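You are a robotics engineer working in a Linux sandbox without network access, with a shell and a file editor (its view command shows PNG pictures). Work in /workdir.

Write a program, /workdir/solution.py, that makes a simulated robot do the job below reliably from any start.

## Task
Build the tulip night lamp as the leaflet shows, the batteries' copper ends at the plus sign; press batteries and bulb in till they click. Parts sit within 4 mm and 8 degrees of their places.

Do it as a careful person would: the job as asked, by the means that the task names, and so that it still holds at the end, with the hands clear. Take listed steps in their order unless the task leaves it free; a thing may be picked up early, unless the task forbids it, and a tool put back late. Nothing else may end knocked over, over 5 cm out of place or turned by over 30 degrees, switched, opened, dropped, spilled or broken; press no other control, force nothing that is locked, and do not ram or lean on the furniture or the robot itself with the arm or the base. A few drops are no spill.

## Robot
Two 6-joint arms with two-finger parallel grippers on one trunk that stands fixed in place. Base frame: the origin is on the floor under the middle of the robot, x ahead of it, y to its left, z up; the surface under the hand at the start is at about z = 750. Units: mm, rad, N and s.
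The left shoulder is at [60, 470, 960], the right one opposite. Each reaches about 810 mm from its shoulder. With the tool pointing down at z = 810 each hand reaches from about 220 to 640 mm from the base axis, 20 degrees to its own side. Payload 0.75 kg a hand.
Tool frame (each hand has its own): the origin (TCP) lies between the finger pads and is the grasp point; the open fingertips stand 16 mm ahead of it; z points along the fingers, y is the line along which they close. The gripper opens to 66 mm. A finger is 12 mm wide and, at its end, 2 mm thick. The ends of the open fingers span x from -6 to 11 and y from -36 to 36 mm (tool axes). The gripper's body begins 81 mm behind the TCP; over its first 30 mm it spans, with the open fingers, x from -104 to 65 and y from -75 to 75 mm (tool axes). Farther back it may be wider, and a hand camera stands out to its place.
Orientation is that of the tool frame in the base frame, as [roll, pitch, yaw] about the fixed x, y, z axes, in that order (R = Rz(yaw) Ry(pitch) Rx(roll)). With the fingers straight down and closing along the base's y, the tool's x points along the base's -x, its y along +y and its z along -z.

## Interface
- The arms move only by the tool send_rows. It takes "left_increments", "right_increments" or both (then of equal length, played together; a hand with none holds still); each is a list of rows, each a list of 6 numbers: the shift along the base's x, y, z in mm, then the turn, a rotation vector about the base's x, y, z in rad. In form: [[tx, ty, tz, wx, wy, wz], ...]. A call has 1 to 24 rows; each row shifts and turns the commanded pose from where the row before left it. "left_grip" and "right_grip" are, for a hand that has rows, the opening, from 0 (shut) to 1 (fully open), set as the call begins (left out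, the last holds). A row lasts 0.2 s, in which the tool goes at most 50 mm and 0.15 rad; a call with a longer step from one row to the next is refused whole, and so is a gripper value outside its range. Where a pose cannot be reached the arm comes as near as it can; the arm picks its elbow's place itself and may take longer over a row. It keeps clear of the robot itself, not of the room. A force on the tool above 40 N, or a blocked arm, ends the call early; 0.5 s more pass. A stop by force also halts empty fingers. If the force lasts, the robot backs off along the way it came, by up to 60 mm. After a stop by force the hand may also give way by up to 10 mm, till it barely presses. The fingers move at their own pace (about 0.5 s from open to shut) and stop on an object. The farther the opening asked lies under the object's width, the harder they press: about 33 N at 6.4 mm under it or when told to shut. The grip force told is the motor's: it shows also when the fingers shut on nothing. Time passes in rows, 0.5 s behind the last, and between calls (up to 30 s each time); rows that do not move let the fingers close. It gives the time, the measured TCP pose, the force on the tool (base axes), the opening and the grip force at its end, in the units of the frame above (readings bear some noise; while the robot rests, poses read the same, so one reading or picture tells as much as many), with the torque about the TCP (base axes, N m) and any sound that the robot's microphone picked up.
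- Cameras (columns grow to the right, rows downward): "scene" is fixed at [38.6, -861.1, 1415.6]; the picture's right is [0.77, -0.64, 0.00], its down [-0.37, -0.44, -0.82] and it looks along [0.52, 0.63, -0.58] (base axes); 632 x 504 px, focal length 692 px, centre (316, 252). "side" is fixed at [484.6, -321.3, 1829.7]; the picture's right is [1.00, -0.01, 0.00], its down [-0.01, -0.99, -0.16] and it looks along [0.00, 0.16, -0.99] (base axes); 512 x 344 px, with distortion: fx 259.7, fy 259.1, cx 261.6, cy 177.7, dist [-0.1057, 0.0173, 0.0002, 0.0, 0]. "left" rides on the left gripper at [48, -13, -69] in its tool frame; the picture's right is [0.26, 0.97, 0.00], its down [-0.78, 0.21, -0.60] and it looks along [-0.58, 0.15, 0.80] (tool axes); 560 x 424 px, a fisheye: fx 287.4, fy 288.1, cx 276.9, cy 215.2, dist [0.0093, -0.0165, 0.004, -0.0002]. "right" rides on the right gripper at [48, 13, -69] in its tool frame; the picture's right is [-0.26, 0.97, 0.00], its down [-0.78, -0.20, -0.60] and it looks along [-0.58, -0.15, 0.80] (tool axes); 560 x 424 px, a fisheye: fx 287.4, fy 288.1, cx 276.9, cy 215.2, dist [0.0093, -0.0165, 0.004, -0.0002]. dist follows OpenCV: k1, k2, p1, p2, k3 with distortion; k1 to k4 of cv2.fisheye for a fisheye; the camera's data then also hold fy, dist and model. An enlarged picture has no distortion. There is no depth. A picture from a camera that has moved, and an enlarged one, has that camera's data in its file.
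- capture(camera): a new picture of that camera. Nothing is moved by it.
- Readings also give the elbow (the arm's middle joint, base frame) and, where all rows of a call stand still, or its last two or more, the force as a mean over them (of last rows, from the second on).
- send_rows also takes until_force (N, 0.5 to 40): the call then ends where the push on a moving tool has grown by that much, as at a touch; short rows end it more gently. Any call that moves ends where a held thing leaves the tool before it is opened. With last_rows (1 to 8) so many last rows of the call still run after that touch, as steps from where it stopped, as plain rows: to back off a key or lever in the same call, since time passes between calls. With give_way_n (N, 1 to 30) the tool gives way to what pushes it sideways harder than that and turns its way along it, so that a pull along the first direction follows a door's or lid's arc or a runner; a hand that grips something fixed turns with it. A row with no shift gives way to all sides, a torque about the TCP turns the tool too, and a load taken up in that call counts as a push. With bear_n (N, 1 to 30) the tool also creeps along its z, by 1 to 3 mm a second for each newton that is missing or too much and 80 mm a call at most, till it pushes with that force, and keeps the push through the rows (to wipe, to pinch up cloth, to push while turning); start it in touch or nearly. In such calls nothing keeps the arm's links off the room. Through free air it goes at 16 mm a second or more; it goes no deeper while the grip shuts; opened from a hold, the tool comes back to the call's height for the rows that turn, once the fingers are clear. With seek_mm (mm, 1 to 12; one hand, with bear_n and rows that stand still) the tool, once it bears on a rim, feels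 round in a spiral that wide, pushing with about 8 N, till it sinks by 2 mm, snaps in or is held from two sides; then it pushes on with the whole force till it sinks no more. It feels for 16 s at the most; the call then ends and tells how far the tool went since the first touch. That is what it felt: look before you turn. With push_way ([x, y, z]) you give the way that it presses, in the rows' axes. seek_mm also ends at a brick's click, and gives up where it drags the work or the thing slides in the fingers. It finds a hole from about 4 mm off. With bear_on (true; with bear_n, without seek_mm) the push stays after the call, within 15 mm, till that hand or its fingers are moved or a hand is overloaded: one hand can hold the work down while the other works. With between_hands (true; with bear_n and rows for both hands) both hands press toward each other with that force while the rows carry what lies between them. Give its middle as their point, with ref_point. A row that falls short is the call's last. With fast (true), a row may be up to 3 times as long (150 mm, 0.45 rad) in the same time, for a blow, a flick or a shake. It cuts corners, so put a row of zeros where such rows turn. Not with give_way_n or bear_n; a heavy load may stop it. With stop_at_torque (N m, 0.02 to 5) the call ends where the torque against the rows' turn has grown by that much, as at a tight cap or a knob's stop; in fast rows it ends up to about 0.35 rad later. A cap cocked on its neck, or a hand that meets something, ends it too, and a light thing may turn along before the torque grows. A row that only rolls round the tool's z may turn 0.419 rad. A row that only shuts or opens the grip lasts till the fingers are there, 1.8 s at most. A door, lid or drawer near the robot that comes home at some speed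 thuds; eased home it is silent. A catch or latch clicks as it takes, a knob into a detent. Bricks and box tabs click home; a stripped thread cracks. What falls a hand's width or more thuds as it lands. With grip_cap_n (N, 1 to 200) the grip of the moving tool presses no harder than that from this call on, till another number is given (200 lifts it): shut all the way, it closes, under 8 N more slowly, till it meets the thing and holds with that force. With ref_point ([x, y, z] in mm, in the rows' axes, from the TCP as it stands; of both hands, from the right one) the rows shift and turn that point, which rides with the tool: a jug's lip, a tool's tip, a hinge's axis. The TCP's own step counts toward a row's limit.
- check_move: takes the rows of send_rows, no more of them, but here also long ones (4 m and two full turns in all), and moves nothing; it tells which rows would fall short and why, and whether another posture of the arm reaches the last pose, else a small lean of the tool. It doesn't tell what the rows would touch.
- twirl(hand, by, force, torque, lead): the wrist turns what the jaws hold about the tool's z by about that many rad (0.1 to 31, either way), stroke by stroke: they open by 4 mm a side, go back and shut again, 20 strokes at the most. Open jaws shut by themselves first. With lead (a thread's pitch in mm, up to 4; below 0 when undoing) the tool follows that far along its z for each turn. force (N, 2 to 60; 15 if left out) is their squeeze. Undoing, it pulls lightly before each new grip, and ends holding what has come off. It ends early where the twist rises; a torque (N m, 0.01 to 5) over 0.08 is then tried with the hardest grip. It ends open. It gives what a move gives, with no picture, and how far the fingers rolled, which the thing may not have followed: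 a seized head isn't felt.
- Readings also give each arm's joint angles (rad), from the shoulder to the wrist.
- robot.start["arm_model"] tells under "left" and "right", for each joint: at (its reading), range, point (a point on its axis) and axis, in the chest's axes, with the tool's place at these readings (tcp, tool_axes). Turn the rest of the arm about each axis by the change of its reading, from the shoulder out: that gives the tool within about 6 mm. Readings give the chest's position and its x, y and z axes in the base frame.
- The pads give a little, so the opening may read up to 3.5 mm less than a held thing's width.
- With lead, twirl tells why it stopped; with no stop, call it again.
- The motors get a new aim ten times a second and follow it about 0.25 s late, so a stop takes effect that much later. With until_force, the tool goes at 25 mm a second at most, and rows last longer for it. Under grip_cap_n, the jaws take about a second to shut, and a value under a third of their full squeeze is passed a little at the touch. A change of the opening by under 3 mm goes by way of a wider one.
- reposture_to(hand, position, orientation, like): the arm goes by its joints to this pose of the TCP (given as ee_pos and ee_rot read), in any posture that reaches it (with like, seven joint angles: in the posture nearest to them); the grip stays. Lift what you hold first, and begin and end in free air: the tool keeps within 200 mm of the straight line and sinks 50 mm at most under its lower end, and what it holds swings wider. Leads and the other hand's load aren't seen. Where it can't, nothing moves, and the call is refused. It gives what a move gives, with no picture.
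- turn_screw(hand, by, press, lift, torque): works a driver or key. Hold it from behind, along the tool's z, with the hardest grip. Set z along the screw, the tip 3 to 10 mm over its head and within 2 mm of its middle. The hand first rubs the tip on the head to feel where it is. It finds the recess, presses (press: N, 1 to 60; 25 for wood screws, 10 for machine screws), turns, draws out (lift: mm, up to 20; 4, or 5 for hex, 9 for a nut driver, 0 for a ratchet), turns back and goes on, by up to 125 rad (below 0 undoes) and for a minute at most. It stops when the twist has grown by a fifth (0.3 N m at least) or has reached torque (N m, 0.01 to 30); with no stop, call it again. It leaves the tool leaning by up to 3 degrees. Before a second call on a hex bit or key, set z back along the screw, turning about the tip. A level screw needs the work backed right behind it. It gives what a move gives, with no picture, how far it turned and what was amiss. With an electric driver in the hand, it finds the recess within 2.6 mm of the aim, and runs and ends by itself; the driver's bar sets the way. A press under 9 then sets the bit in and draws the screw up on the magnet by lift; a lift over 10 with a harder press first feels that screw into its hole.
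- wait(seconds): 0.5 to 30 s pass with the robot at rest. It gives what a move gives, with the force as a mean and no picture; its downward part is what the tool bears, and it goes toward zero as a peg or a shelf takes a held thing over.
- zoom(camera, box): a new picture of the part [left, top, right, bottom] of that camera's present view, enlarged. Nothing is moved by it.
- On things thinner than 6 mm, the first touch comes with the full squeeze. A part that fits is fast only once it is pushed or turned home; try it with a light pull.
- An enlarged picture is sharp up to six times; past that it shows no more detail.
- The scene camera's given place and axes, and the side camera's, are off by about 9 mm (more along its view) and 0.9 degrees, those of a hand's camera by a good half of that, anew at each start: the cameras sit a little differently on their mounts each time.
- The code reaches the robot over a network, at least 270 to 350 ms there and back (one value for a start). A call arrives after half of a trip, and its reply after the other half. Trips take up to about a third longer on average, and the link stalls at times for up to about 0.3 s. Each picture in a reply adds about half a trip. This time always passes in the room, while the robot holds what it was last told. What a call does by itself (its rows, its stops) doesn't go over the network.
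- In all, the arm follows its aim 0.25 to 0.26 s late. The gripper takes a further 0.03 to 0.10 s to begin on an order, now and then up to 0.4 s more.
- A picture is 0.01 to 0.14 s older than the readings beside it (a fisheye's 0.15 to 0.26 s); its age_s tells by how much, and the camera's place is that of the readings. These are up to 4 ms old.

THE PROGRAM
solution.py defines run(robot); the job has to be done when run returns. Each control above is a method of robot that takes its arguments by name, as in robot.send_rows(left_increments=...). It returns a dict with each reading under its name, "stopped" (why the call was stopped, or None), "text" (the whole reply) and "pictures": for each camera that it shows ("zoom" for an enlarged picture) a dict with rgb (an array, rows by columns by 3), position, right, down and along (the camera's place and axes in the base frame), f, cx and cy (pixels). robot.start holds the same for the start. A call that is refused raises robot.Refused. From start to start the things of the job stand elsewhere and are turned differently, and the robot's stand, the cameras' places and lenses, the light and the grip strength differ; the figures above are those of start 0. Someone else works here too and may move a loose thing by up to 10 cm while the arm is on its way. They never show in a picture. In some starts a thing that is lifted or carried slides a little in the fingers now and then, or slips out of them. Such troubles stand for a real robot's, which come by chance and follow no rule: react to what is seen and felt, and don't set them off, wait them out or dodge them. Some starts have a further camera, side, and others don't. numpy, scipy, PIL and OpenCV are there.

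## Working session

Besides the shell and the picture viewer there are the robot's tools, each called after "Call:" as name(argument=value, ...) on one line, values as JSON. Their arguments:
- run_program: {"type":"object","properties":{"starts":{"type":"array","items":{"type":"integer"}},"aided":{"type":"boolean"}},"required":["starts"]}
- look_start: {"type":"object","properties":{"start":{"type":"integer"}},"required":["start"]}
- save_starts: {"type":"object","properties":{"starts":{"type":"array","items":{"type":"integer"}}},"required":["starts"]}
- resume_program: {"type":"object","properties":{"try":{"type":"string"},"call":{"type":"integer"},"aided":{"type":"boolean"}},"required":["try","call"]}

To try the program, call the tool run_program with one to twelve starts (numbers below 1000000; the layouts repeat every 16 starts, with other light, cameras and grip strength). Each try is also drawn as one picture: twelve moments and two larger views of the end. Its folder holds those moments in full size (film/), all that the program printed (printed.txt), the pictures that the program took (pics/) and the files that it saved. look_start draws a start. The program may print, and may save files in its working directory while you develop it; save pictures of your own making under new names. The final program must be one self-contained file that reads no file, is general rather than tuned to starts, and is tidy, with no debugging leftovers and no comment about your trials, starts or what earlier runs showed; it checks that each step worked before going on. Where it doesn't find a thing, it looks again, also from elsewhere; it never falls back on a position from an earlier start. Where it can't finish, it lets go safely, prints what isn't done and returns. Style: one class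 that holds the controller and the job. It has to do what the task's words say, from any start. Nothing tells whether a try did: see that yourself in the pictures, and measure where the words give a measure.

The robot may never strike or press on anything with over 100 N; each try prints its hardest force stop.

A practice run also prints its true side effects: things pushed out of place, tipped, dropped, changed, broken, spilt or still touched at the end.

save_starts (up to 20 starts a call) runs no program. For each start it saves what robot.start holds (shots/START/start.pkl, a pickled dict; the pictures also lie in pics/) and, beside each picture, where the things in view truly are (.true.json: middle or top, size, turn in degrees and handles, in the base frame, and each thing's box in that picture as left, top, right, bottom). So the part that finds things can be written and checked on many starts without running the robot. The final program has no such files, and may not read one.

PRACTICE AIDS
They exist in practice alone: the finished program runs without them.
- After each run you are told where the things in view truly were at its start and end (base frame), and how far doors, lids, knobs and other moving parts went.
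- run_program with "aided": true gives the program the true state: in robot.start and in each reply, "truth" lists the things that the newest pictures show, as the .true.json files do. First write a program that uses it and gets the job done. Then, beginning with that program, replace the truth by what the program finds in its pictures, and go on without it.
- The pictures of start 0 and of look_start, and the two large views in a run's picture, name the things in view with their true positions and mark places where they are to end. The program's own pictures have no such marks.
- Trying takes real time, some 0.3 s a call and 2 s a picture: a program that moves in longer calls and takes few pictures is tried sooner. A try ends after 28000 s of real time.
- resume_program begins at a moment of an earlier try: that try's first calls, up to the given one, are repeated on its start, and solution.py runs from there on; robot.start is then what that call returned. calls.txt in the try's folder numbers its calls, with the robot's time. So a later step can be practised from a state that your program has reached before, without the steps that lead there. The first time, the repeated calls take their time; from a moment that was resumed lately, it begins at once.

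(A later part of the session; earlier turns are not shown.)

```bash
cd /workdir && sed -n '/#### variant/,/=== install/p' runs/024_start50/log.txt | cut -c1-165 | head -120
```

```text
[88 307s] #### variant A
[90 315s] fit find ring 0.90 moved [ 1.3 -1.5 13.5 -1.   0.3 -0.7] vs [-7.1  0.1  2.9]
[92 321s] fit track ring 0.91 moved [-0.1 -0.5 -0.1  0.2 -0.   0.1] vs [-7.2 -0.5  2.8]
[92 321s] plan ring [ 348.7 -157.4  751.6] right cost 0.1 final lean -0 gap 39
[93 328s]     mv r [ -9.7  -2.  -37.6  24.4  21.7 125.5] -> [ 350.5 -152.   799.2] F [0.5 0.2 2.5] gap 38.8 g0.1
[94 328s] fit track ring 0.00 moved [ 0.1  0.3  0.   0.   0.  -0. ] vs [-35.1 -52.2   2.9]
[94 328s] picked False
[96 334s] fit find ring 0.05 moved [12.8  6.9 20.   0.   0.1  0. ] vs [-22.4 -45.6  22.9]
[98 334s] fit detect ring 0.88 moved [-1.3  3.9 -2.2  0.2  0.7  9.9] vs [-6.9  0.3  3. ]
[100 343s] fit find ring 0.89 moved [-0.7 -0.7  0.3 -0.3 -0.6 -0.8] vs [-7.7 -0.4  3.3]
[102 351s] fit track ring 0.89 moved [ 0.1  0.1 -0.5  0.3  0.1  0.1] vs [-7.6 -0.3  2.7]
[102 351s] plan ring [ 375.6 -105.3  751.5] right cost 0.1 final lean -0 gap 39
[103 358s]     mv r [ -7.2  -3.4 -34.2  24.2  25.5 115.8] -> [377.5 -99.6 800.3] F [1.  1.3 2.6] gap 38.6 g0.1
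[104 358s] fit track ring 0.94 moved [-0.2  0.2  0.4 -0.2 -0.1 -0.1] vs [-7.8 -0.1  3.2]
[105 362s]     mv r [ 0.5 -2.5 -5.9  1.1 -8.5  1.4] -> [ 377.  -103.2  790.9] F [1.1 1.2 2.6] gap 38.6 g0.0
[106 364s]     mv r [-0.8  3.1  3.4  0.7  0.4 -0.3] -> [ 377.  -100.8  795.4] F [1.6 1.1 2.7] gap 38.6 g0.0
[107 365s]     mv r [-1.6  0.3 -7.4  0.   0.   0. ] -> [ 375.9 -100.   789. ] F [0.9 2.  2.5] gap 38.6 g0.0
[108 367s]     mv r [ -1.3  -0.3 -10.    0.    0.    0. ] -> [ 374.4 -101.1  778.1] F [ 0.4 -0.2  2.6] gap 38.6 g0.0
[109 368s]     mv r [ 0.2  0.9 -9.1  0.   0.   0. ] -> [ 373.6 -101.3  768. ] F [-1.  -1.5  2.1] gap 38.6 g0.0
[110 371s]   ! right stopped in row 3 (right hand): the held thing left the tool; the commanded pose is now the None F [ 0.6  0.8 -0.5]
[110 371s]     mv r [0. 0. 0. 0. 0. 0.] -> [ 372.8 -101.4  767.1] F [ 0.6  0.8 -0.5] gap 23.6 g0.1
[111 373s]     mv r [0. 0. 0. 0. 0. 0.] -> [ 372.7 -101.4  767.1] F [-0.3  0.7  0.4] gap 24.2 g1.9
[112 375s]     mv r [ 2.3  2.7 54.   0.8 -0.6 -0. ] -> [ 371.7 -102.3  805.4] F [-0.4 -0.5 -4.6] gap 24.2 g1.5
[113 375s] fit held ring 0.90 moved [-0.2 -0.3 -0.7  1.1  0.9  3.8] vs [-6.7  0.2  1.8]
[113 375s] picked True
[114 382s]     mv r [  72.7 -429.   136.4   -1.2    0.9 -103.1] -> [ 477.8 -351.9  974.6] F [7.8 2.6 0.8] gap 24.2 g2.2
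[115 386s]     mv r [  72.7 -429.   136.4   -1.2    0.9 -103.1] -> [ 445.6 -514.5  967.2] F [0.9 0.8 2.7] gap 24.2 g2.6
[116 386s] fit track dome 0.76 moved [ 0.2  0.2 -0.1 -0.   0.  -0. ] vs [-7.2 -1.7  0. ]
[116 386s] fit held ring 0.90 moved [ 0.   0.  -0.   0.4  0.1  0.1] vs [-7.3 -1.8  1. ]
[117 389s]     mv r [  2.6 -11.3  -7.6   3.9  -1.6  -0.7] -> [ 448.7 -526.2  960.7] F [ 0.3 -1.   2.8] gap 24.2 g2.1
[118 391s]     mv r [-0.4  0.7 -7.8  0.   0.   0. ] -> [ 448.7 -525.5  952.8] F [ 1.4 -1.2  2.8] gap 24.2 g2.3
[119 391s] fit track dome 0.79 moved [ 0.   0.2 -0.  -0.   0.   0. ] vs [-7.2 -1.5 -0. ]
[119 391s] fit held ring 0.90 moved [ 0.  -0.   0.   0.2 -0.   0. ] vs [-6.9 -1.1  1.2]
[120 393s]     mv r [-0.4  0.4 -7.4  0.   0.   0. ] -> [ 447.9 -525.2  946.1] F [ 0.9 -0.3  3.6] gap 24.2 g2.2
[121 394s]     mv r [ 0.5  0.3 -5.7  0.   0.   0. ] -> [ 448.3 -524.4  940.5] F [ 0.8 -1.2  2.4] gap 24.2 g2.6
[122 395s]     mv r [ 0.  -0.5 -5.7  0.   0.   0. ] -> [ 448.4 -524.7  935.5] F [ 1.4 -1.   2.7] gap 24.2 g2.1
[123 397s]     mv r [-0.1 -0.3 -5.9  0.   0.   0. ] -> [ 448.8 -524.8  929.9] F [ 2.2 -0.7  4.1] gap 24.2 g2.2
[124 398s]     mv r [-0.4 -0.2 -4.   0.   0.   0. ] -> [ 448.9 -524.9  926.5] F [ 1.8 -0.8  5. ] gap 24.4 g2.0
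[125 399s]     mv r [-0.6 -0.1 -4.4  0.   0.   0. ] -> [ 448.3 -525.   922.1] F [ 2.2 -1.4  4.5] gap 24.4 g2.1
[126 400s]     mv r [-0.   0.1 -4.3  0.   0.   0. ] -> [ 448.3 -525.   917.8] F [ 2.6 -0.5  4. ] gap 24.6 g2.3
[126 400s] sunk 1.03
[127 402s]     mv r [ 1.1  0.8  1.7 -0.1 -0.3 -0. ] -> [ 448.  -524.3  917. ] F [-2.8 -1.1  1.8] gap 24.6 g1.9
[128 402s] fit track dome 0.90 moved [-0.6  0.2 -0.1 -0.2 -0.   0. ] vs [-7.8 -1.  -0.1]
[128 402s] fit held ring 0.79 moved [ 0.1 -0.2 -1.   1.1  1.4 -0.3] vs [-7.4 -1.2 -0.5]
[128 402s] seated True 0.84 1.99 False
[129 406s]     mv r [0. 0. 0. 0. 0. 0.] -> [ 449.  -526.6  917.8] F [ 2.2 -2.5  9.7] gap 38.6 g0.1
[130 408s]     mv r [ 2.7 -0.5 55.  -0.3 -1.8  0.3] -> [ 448.  -524.1  954.2] F [-1.  -0.5 -3.8] gap 39.1 g0.0
[130 408s] placed True
[131 408s] fit track dome 0.90 moved [ 0.4  0.1  0.1  0.1  0.  -0. ] vs [-8.4 -1.2 -0. ]
[131 408s] fit track ring 0.91 moved [ 0.8  0.3  1.1 -1.1 -0.9  0.5] vs [-7.7 -0.8  1.5]
[131 408s] checked True [1.4 0.5] [([452.0, -523.0, 842.0], 64.0, 0), ([447.0, -523.0, 908.0], -90.0, 0)]
[133 412s] fit find ring 0.88 moved [ 0.2 -0.   0.5 -0.5 -0.1 -0.1] vs [-7.5 -0.8  2. ]
[135 420s] fit track ring 0.89 moved [-0.1 -0.4 -0.5 -0.1 -0.2 -0.2] vs [-7.6 -1.1  1.6]
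[135 420s] -- off
[135 420s] plan ring [ 444.5 -524.2  901.3] right cost 0.0 via [ 357.6 -132.5  750. ] lean -0 gap 39
[136 427s]     mv r [  0.8  32.2 -34.9  -3.7 -36.4 111.4] -> [ 447.8 -533.   957.5] F [ 4.5 -0.6 -0.9] gap 39.1 g0.2
[137 429s]     mv r [  0.8  32.2 -34.9  -3.7 -36.4 111.4] -> [ 447.7 -529.7  945. ] F [0.4 0.2 2.3] gap 39.1 g0.1
[138 429s] fit track ring 0.94 moved [ 0.1  0.6 -0.1  0.   0.2  0. ] vs [-7.5 -0.5  1.5]
[138 429s] fit track dome 0.89 moved [ 0.4  0.  -0.2 -0.1 -0.   0. ] vs [-8.  -1.  -0.3]
[139 432s]     mv r [ 1.4  3.7 -2.7 -6.  -3.3  0.1] -> [ 448.  -527.5  937.9] F [ 1.9 -1.1  2. ] gap 39.1 g0.1
[140 433s]     mv r [ 1.6  3.7 -2.7  0.   0.   0. ] -> [ 449.9 -523.9  937.6] F [ 1.  -0.9  2.5] gap 39.1 g0.1
[141 435s]     mv r [-0.3  0.3 -9.7  0.   0.   0. ] -> [ 449.6 -522.8  928.3] F [ 0.7 -0.3  2.8] gap 39.1 g0.1
[142 436s]     mv r [-0.1 -0.8 -5.1  0.   0.   0. ] -> [ 449.5 -522.8  923.3] F [ 1.6 -0.4  2.7] gap 39.1 g0.1
[143 437s]     mv r [ 0.1 -0.8 -5.1  0.   0.   0. ] -> [ 450.  -522.7  918.5] F [1.  0.7 2.6] gap 39.1 g0.1
[144 440s]     mv r [0. 0. 0. 0. 0. 0.] -> [ 449.9 -523.   916.1] F [ 1.7 -0.2  7. ] gap 26.9 g7.9
[145 443s]     mv r [ 2.7 -0.5 59.  -0.3 -1.8  0.3] -> [ 449.7 -522.7  957.9] F [-0.1  0.2 -4.4] gap 24.1 g0.1
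[146 443s] fit track dome 0.80 moved [-1.5 -0.5  0.3 -0.1  0.  -0. ] vs [-7.5 -1.4  0.1]
[147 443s] fit slid ring 0.36 moved [-7.9  0.  -9.1  3.   0.1 -6.2] vs [-14.6  -0.6  34.3]
[148 451s]     mv r [0. 0. 0. 0. 0. 0.] -> [ 450.7 -524.1  961.3] F [ 2.8 -1.  -1.3] gap 0.5 g0.0
[148 451s] lost ring [ 443.6 -524.9  901.1]
[149 453s]     mv r [0. 0. 0. 0. 0. 0.] -> [ 450.4 -523.8  962.2] F [-1.   0.3 -2.3] gap 24.2 g0.1
[150 455s]     mv r [0. 0. 0. 0. 0. 0.] -> [ 450.9 -524.1  962.5] F [ 3.7  0.2 -1.3] gap 39.2 g0.1
[151 457s]     mv r [-0.8  0.  40.1 -0.   0.  -0. ] -> [ 451.4 -523.4  997.9] F [ 0.5  0.3 -3.3] gap 39.2 g0.1
[151 457s] picked False
[151 457s] #### variant B
[153 460s] fit find ring 0.41 moved [-8.4 10.7  2.   0.7 -1.3  2.3] vs [-10.8   2.7   3.3]
[155 460s] fit detect ring 0.27 moved [  4.6   0.8   2.5   0.2  -0.6 -23. ] vs [  64.    63.  -143.2]
[157 467s] fit find ring 0.40 moved [-9.   9.7  2.5 -0.2  1.2  1.7] vs [-11.1   1.7   3.8]
[159 467s] fit detect ring 0.32 moved [-10.  -11.    6.1  -0.8   1.3  89.7] vs [  54.1   79.5 -139.7]
[162 474s] fit detect ring 0.36 moved [  -8.8    2.5    5.6    1.9   -0.2 -107.2] vs [ -97.3 -248.1 -140.2]
[163 474s] fit detect ring 0.35 moved [ 11.6  -4.8 -14.9   0.6   1.3  -3.7] vs [-167.1 -259.5 -160.7]
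[166 483s] fit detect ring 0.48 moved [  5.9 -10.3  -8.4   0.2  -1.5 108.7] vs [-160.4 -250.3 -154.1]
[167 483s] fit detect ring 0.34 moved [  -6.2   -2.9   -1.4    1.1    0.2 -110.1] vs [ -92.1 -245.1 -147.2]
[188 524s] fit detect ring 0.32 moved [-13.1   8.6  -1.    0.2  -0.9   2.5] vs [-189.  -239.9 -146.8]
[189 524s] fit detect ring 0.36 moved [  -7.5    2.3    4.9    0.5    0.2 -107.4] vs [ -98.4 -239.7 -140.9]
[192 533s] fit detect ring 0.34 moved [  -9.1   -5.6   -1.8    2.1    2.6 -106.1] vs [-177.5 -226.9 -147.5]
[193 533s] fit detect ring 0.24 moved [  11.2    3.9    7.1   -0.2    1.4 -114.6] vs [ -69.3 -218.8 -138.6]
[214 575s] fit detect ring 0.24 moved [  1.8  -1.7   2.7  -1.    0.5 108.6] vs [-159.4 -263.1 -143. ]
[215 575s] fit detect ring 0.30 moved [  -1.2   -2.6   -3.6    0.2    1.4 -110.6] vs [ -89.4 -266.6 -149.3]
[218 583s] fit detect ring 0.40 moved [-12.8   4.4  -9.2  -0.5  -1.3   2.3] vs [-186.3 -269.9 -154.9]
[219 583s] fit detect ring 0.33 moved [  -6.5   -2.4   -2.1   -1.5    0.5 -108.4] vs [ -94.6 -270.  -147.7]
[220 583s] fit detect ring 0.44 moved [  -3.2  -29.2   -4.2   -1.9   -1.4 -108.3] vs [-121.4 -391.6 -150. ]
Traceback (most recent call last):
  File "solution.py", line 1860, in build
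    ring.seat=dome.T@pose(p=Z*143); s.find(ring)
                                    ~~~~~~^^^^^^
  File "solution.py", line 1825, in find
    return Base.find(s,t)
           ~~~~~~~~~^^^^^
  File "solution.py", line 1379, in find
    result = next(filter(None, (self.detect(view, thing.kind, thing) for view in self.survey(free))), None)
  File "solution.py", line 1379, in <genexpr>
    result = next(filter(None, (self.detect(view, thing.kind, thing) for view in self.survey(free))), None)
                                                                                 ~~~~~~~~~~~^^^^^^
  File "solution.py", line 1829, in survey
    if s.surveys>MAXSURVEY: raise Exception('dev abort')
                            ^^^^^^^^^^^^^^^^^^^^^^^^^^^^
Exception: dev abort
[231 615s] #### variant C
[234 623s] fit find ring 0.39 moved [-6.4  7.8 -5.5  2.3  2.6  1.7] vs [-8.3 -0.5 -4.3]
[236 623s] fit detect ring 0.33 moved [ -9.3  -9.    8.4  -1.1   0.8 148.3] vs [  29.8  -83.8 -137.3]
[237 623s] fit detect ring 0.32 moved [  -0.5   -0.6    1.2   -1.6    0.2 -112.5] vs [-123.5 -190.3 -144.5]
[238 623s] fit detect ring 0.27 moved [ 13.4  -4.2 -14.1  -0.4  -1.1  -3.3] vs [ -33.1 -200.9 -159.8]
[240 637s] fit find ring 0.47 moved [ -5.    4.1 -12.9   3.5   2.2   2.3] vs [ -6.9  -4.4 -11.9]
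[242 637s] fit detect ring 0.31 moved [  7.9 -15.3 -10.8  -1.4   0.  -99.3] vs [  19.6  -84.3 -156.4]
[243 637s] fit detect ring 0.23 moved [  8.5  -3.1 -12.4  -0.4  -0.   -4.1] vs [ -30.4 -203.1 -158.1]
[244 637s] fit detect ring 0.23 moved [-12.2  -5.4 -14.4   0.8  -1.5  -1.8] vs [-128.6 -205.6 -160.2]
[247 650s] fit detect ring 0.30 moved [  6.4  -1.6   1.3   0.2  -2.5 109.1] vs [-165.  -249.8 -144.3]
[248 650s] fit detect ring 0.37 moved [  -7.3   -0.6    4.     1.4   -0.5 -106.1] vs [ -95.9 -248.8 -141.8]
[251 660s] fit detect ring 0.41 moved [  -9.9   -7.8   -8.3    1.     1.  -106.6] vs [-183.2 -250.4 -154. ]
```

```bash
cd /workdir && sed -n '/#### variant/,/=== install/p' runs/024_start51/log.txt | cut -c1-150 | head -90
```

```text
[72 202s] #### variant A
[74 208s] fit find ring 0.86 moved [-0.8  0.2 -0.2 -0.2 -1.   0.1] vs [ 3.2 -0.7  2.6]
[76 214s] fit track ring 0.92 moved [ 0.2  0.7 -0.  -0.2 -0.1 -0. ] vs [3.4 0.1 2.5]
[76 214s] plan ring [507.  -28.  751.2] right cost 2.8 final lean 30 gap 39
[77 222s]     mv r [ -1.3  24.7 -25.3   5.2 -95.6 155.4] -> [510.5 -47.5 831.2] F [-5.1 -3.1 -0.3] gap 39.0 g0.1
[78 228s]     mv r [ -1.3  24.7 -25.3   5.2 -95.6 155.4] -> [509.6 -37.6 804.6] F [3.2 0.4 2. ] gap 39.0 g0.0
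[79 228s] fit track ring 0.89 moved [ 0.7 -1.1 -0.2 -0.2 -0.1 -0. ] vs [ 4.  -1.   2.3]
[80 232s]     mv r [-0.4  0.4 -7.3  0.6 -4.8 -2.7] -> [507.5 -37.9 790. ] F [4.6 2.7 1. ] gap 39.0 g0.3
[81 234s]     mv r [ 1.9  1.1  7.3  0.5 -0.7  0.1] -> [509.4 -37.1 798. ] F [3.5 1.5 1.8] gap 39.0 g0.0
[82 235s]     mv r [-1.6  1.  -6.9  0.   0.   0. ] -> [508.6 -35.7 795.6] F [2.  1.3 1.8] gap 39.0 g0.1
[83 237s]     mv r [-1.3 -0.1 -6.9  0.   0.   0. ] -> [507.2 -35.4 789.8] F [1.9 1.2 2. ] gap 39.0 g0.1
[84 238s]     mv r [-0.3 -0.2 -9.3  0.   0.   0. ] -> [505.8 -36.  777.3] F [-2.2 -1.1  2. ] gap 39.0 g0.1
[85 240s]     mv r [ 1.2  0.4 -6.2  0.   0.   0. ] -> [505.6 -36.  771.3] F [-2.3 -1.7  2.1] gap 39.0 g0.0
[86 242s]   ! right stopped in row 6 (right hand): the held thing left the tool; the commanded pose is now the None F [1.3 0.  0.3]
[86 242s]     mv r [0. 0. 0. 0. 0. 0.] -> [504.5 -36.  769.3] F [1.3 0.  0.3] gap 23.9 g2.1
[87 244s]     mv r [0. 0. 0. 0. 0. 0.] -> [504.6 -36.  769.2] F [-0.3  0.9  0. ] gap 23.9 g2.2
[88 247s]     mv r [ 2.8  1.8 57.2  0.6 -0.9  0.1] -> [503.2 -37.9 803.9] F [-2.  -1.2 -3.7] gap 23.9 g2.2
[89 247s] fit held ring 0.82 moved [ 0.4  0.2 -0.1  1.7  0.3 -0.8] vs [ 3.6 -1.   1.8]
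[89 247s] picked True
[90 256s]     mv r [  28.7 -294.1  129.2   -5.1   -2.   -84.2] -> [ 555.2 -258.4  971.9] F [7.8 5.1 2.1] gap 23.9 g2.1
[91 258s]     mv r [  28.7 -294.1  129.2   -5.1   -2.   -84.2] -> [ 538.9 -327.3  965.7] F [0.8 0.5 2.5] gap 23.9 g2.0
[92 258s] fit track dome 0.94 moved [-0.4 -0.4 -0.8 -0.  -0.2 -0. ] vs [ 2.  -1.   0.8]
[92 258s] fit held ring 0.81 moved [ 0.1 -0.1 -0.3 -0.1  0.3 -0.5] vs [ 1.8 -1.7  2. ]
[93 264s]     mv r [ -4.7  -2.6 -10.2   4.   -1.7   1.4] -> [ 534.  -329.8  956.8] F [1.1 0.1 3.3] gap 23.9 g1.6
[94 265s]     mv r [-0.2  1.5 -6.7  0.   0.   0. ] -> [ 533.2 -328.3  949.9] F [ 1.9 -0.5  2.3] gap 23.9 g2.7
[95 265s] fit track dome 0.93 moved [ 0.1  0.5  0.1  0.  -0.1  0. ] vs [ 2.  -0.5  0.8]
[95 265s] fit held ring 0.84 moved [ 0.2 -0.1 -0.1 -0.1 -0.2  0. ] vs [ 1.7 -0.8  2.3]
[96 269s]     mv r [ 0.1  0.9 -7.7  0.   0.   0. ] -> [ 532.9 -327.9  941.5] F [ 0.5 -0.1  3.6] gap 23.9 g2.3
[97 270s]     mv r [ 0.3  0.9 -0.8  0.   0.   0. ] -> [ 533.  -327.3  940.5] F [1.1 0.  2.3] gap 23.9 g2.3
[98 272s]     mv r [ 0.2  0.3 -5.4  0.   0.   0. ] -> [ 533.  -327.2  935.5] F [1.7 1.1 3.6] gap 23.9 g2.0
[99 273s]     mv r [ 0.2  0.2 -5.5  0.   0.   0. ] -> [ 534.3 -327.4  933.2] F [ 0.4 -0.6  5.2] gap 23.8 g1.6
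[100 274s]     mv r [-1.2  0.4 -4.9  0.   0.   0. ] -> [ 535.3 -326.8  929.7] F [1.2 0.4 6.3] gap 23.8 g3.3
[100 274s] sunk 17.05
[101 276s]     mv r [ 3.1 -0.5  4.8 -0.  -0.6  0. ] -> [ 535.1 -326.8  929.5] F [-3.2 -1.7  3.4] gap 23.9 g2.8
[102 276s] fit track dome 0.92 moved [ 0.6  0.5  0.1  0.  -0.1  0. ] vs [ 1.5 -1.   0.9]
[102 276s] fit slid ring 0.87 moved [-1.6  0.2  3.9  0.1  9.4  1.3] vs [ 1.4 -0.9  3.1]
[102 276s] seated True 20.68 8.51 False
[103 280s]     mv r [ 2.2  1.5 47.9  0.9 -1.7 -0. ] -> [ 534.  -325.6  951.3] F [-0.2  0.1 -5.7] gap 24.4 g3.9
[104 282s]   ! right stopped in row 4 (right hand): the held thing left the tool; the commanded pose is now the None F [-5.2 -1.7 -1.4]
[104 282s]     mv r [ -1.7  -5.9 -20.   -0.6  -8.2  -1.1] -> [ 536.7 -332.2  962.6] F [-5.2 -1.7 -1.4] gap 23.8 g2.4
[104 282s] lost ring [ 541.7 -327.5  894.6]
[105 283s]     mv r [0. 0. 0. 0. 0. 0.] -> [ 536.8 -331.7  962.4] F [-5.6 -2.2 -1.3] gap 23.8 g2.6
[105 283s] placed False
[106 286s]   ! right None thud F [-7.  -2.1 -1.7]
[107 286s] fit find ring 0.00 moved [-15.9  14.8  -5.7   0.    0.    0. ] vs [ 12.9 128.1 140.1]
[109 286s] fit detect ring 0.85 moved [-8.5 -0.6 -2.8  0.2  0.1 45.6] vs [ 2.2 -1.9  2.4]
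[111 297s] fit find ring 0.91 moved [ 0.6 -0.1  1.1  0.3 -0.3  0.6] vs [ 2.8 -2.   3.5]
[113 303s] fit track ring 0.90 moved [ 0.7 -0.  -0.5 -0.5 -0.3 -0.2] vs [ 3.4 -2.   3. ]
[113 303s] plan ring [ 512.8 -444.4  751.8] right cost 0.5 final lean -15 gap 39
[114 310s]     mv r [ -12.4    3.3  -30.7  -34.7   42.2 -135. ] -> [ 519.2 -452.6  830.4] F [-6.3 -0.4  1.2] gap 39.3 g0.0
[115 314s]     mv r [ -12.4    3.3  -30.7  -34.7   42.2 -135. ] -> [ 515.6 -450.7  800.8] F [2.1 0.2 1.2] gap 39.3 g0.1
[116 314s] fit track ring 0.93 moved [-1.1  0.4  0.2 -0.1 -0.  -0.1] vs [ 2.3 -1.5  3.2]
[117 318s]     mv r [-1.3  2.1 -5.8 -2.6 -4.9 -0.9] -> [ 515.  -448.5  795.8] F [ 2.4 -0.2  2.1] gap 39.3 g0.0
[118 319s]     mv r [-1.   1.8 -6.7  0.   0.   0. ] -> [ 513.1 -445.4  787.2] F [1.6 0.2 1.8] gap 39.3 g0.0
[119 321s]     mv r [ 0.5 -0.3 -8.8  0.   0.   0. ] -> [ 513.1 -445.5  777.2] F [ 1.  -0.6  2.1] gap 39.3 g0.1
[120 322s]     mv r [ 0.4 -0.3 -7.7  0.   0.   0. ] -> [ 512.5 -445.8  770.1] F [0.1 0.8 2. ] gap 39.3 g0.1
[121 325s]   ! right stopped in row 6 (right hand): the held thing left the tool; the commanded pose is now the None F [ 5.6 -0.6  3. ]
[121 325s]     mv r [0. 0. 0. 0. 0. 0.] -> [ 512.  -445.8  769.4] F [ 5.6 -0.6  3. ] gap 24.2 g2.5
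[122 327s]     mv r [0. 0. 0. 0. 0. 0.] -> [ 512.  -445.8  769.3] F [ 4.4 -0.5  2.5] gap 24.2 g2.8
[123 329s]     mv r [ 3.5 -0.5 53.1 -0.1 -1.  -0. ] -> [ 509.4 -445.3  808.7] F [-1.2  1.3 -3.9] gap 24.2 g2.1
[124 329s] fit held ring 0.87 moved [-0.  -0.7 -0.2  0.7 -0.3  2.2] vs [ 1.9 -1.5  2.4]
[124 329s] picked True
[125 336s]     mv r [ 28.  116.7 126.3  -8.5  -3.1 131.6] -> [ 539.3 -375.4  962.5] F [-9.6 -2.1 -2.2] gap 24.2 g2.2
[126 340s]     mv r [ 28.  116.7 126.3  -8.5  -3.1 131.6] -> [ 547.3 -333.9  949.6] F [4.4 1.  1.5] gap 24.2 g2.1
[127 340s] fit track dome 0.09 moved [ 1.  -0.4  0.6 -0.   0.  -0. ] vs [-16.5 -15.5   1.5]
[128 343s]     mv r [ 1.5  0.6 55.5  0.1 -0.2  0.2] -> [ 546.6 -331.3 1005.2] F [-11.7  -3.3  -4.4] gap 24.2 g2.5
[129 344s]     mv r [0. 0. 0. 0. 0. 0.] -> [ 546.6 -331.  1005.5] F [-9.  -3.9 -4.2] gap 24.2 g1.8
[130 346s]     mv r [ -6.4   0.6 -56.4  -4.2  -4.6  -0.5] -> [ 542.2 -335.3  946.5] F [3.8 0.5 2. ] gap 24.2 g3.0
[131 346s] fit track dome 0.14 moved [ 1.2  0.6  0.2 -0.  -0.  -0. ] vs [-16.4 -14.4   1.1]
[132 350s]     mv r [ 0.5  0.2 71.1  0.8 -1.8  0.1] -> [ 541.6 -331.   998.6] F [-1.3 -1.4 -3.8] gap 24.2 g2.3
[133 351s]     mv r [0. 0. 0. 0. 0. 0.] -> [ 542.4 -330.8 1000.5] F [-1.  -1.3 -4.7] gap 24.2 g2.4
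[134 353s]     mv r [ -1.5   2.  -67.5   0.    1.5  -0.1] -> [ 540.3 -329.8  952.4] F [2.1 0.5 1.5] gap 24.2 g2.1
[135 353s] fit track dome 0.14 moved [-0.3  0.7 -0.3  0.  -0.  -0. ] vs [-17.9 -14.4   0.7]
[136 356s]     mv r [ 0.9 -1.2 71.5  0.4 -2.   0.2] -> [ 542.2 -329.3 1007.3] F [-2.8 -2.7 -4. ] gap 24.2 g2.8
[137 357s]     mv r [0. 0. 0. 0. 0. 0.] -> [ 542.4 -329.2 1007.7] F [-3.1 -1.1 -4. ] gap 24.2 g2.1
[138 360s]     mv r [ -1.4   0.5 -74.7  -0.5   2.4  -0.3] -> [ 541.9 -329.3  955.5] F [1.7 1.2 3.7] gap 24.2 g2.5
[139 360s] fit track dome 0.13 moved [ 0.2  0.7 -0.6  0.   0.   0. ] vs [-17.4 -14.3   0.3]
[140 363s]     mv r [ 2.2 -0.7 56.  -0.3 -0.3  0.2] -> [ 541.4 -328.2 1000.9] F [-7.6 -3.8 -3.2] gap 24.2 g2.7
[141 364s]     mv r [0. 0. 0. 0. 0. 0.] -> [ 541.7 -328.2 1001. ] F [-6.9 -3.  -2.9] gap 24.2 g2.3
[142 370s]     mv r [ -77.6  268.2 -211.1   30.5    2.8 -178.1] -> [ 508.2 -145.1  878.6] F [-4.7 -5.1  0.5] gap 24.2 g2.3
[143 374s]     mv r [ -77.6  268.2 -211.1   30.5    2.8 -178.1] -> [468.  -65.1 799. ] F [1.6 0.  2.2] gap 24.2 g2.4
[144 375s]     mv r [-1.2  1.2 -4.9  0.   0.   0. ] -> [467.8 -64.8 795.1] F [2.2 0.9 2.3] gap 24.2 g2.1
[145 377s]     mv r [-1.   1.2 -5.   0.   0.   0. ] -> [465.9 -63.8 788.3] F [-0.2 -0.2  2.7] gap 24.2 g2.2
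[146 378s]     mv r [ 0.9  1.2 -4.7  0.   0.   0. ] -> [463.9 -64.3 780. ] F [-7.6 -7.1  1. ] gap 24.2 g2.7
[147 379s]     mv r [ 1.2  1.2 -5.   0.   0.   0. ] -> [464.8 -63.6 775.4] F [-7.4 -7.1  2. ] gap 24.2 g2.7
[148 380s]     mv r [ 1.  1. -4.  0.  0.  0.] -> [465.5 -62.9 771. ] F [-7.7 -6.1  2.4] gap 24.2 g2.5
[149 382s]     mv r [ 1.  1. -4.  0.  0.  0.] -> [467.3 -60.3 768.7] F [-9.  -9.1  4.3] gap 24.0 g2.6
[150 383s]     mv r [-0.5  1.1 -4.5  0.   0.   0. ] -> [467.9 -59.7 768.4] F [-11.1 -12.3   9.6] gap 24.0 g1.3
[151 384s]     mv r [-1.1  1.1 -4.4  0.   0.   0. ] -> [468.3 -59.4 768.2] F [-10.3 -12.2  13.7] gap 23.4 g0.7
[152 385s]     mv r [-0.  -3.4  5.6 -0.2  0.4 -0.1] -> [468.3 -59.2 768.3] F [ 1.6 -0.8 11. ] gap 23.4 g0.1
```

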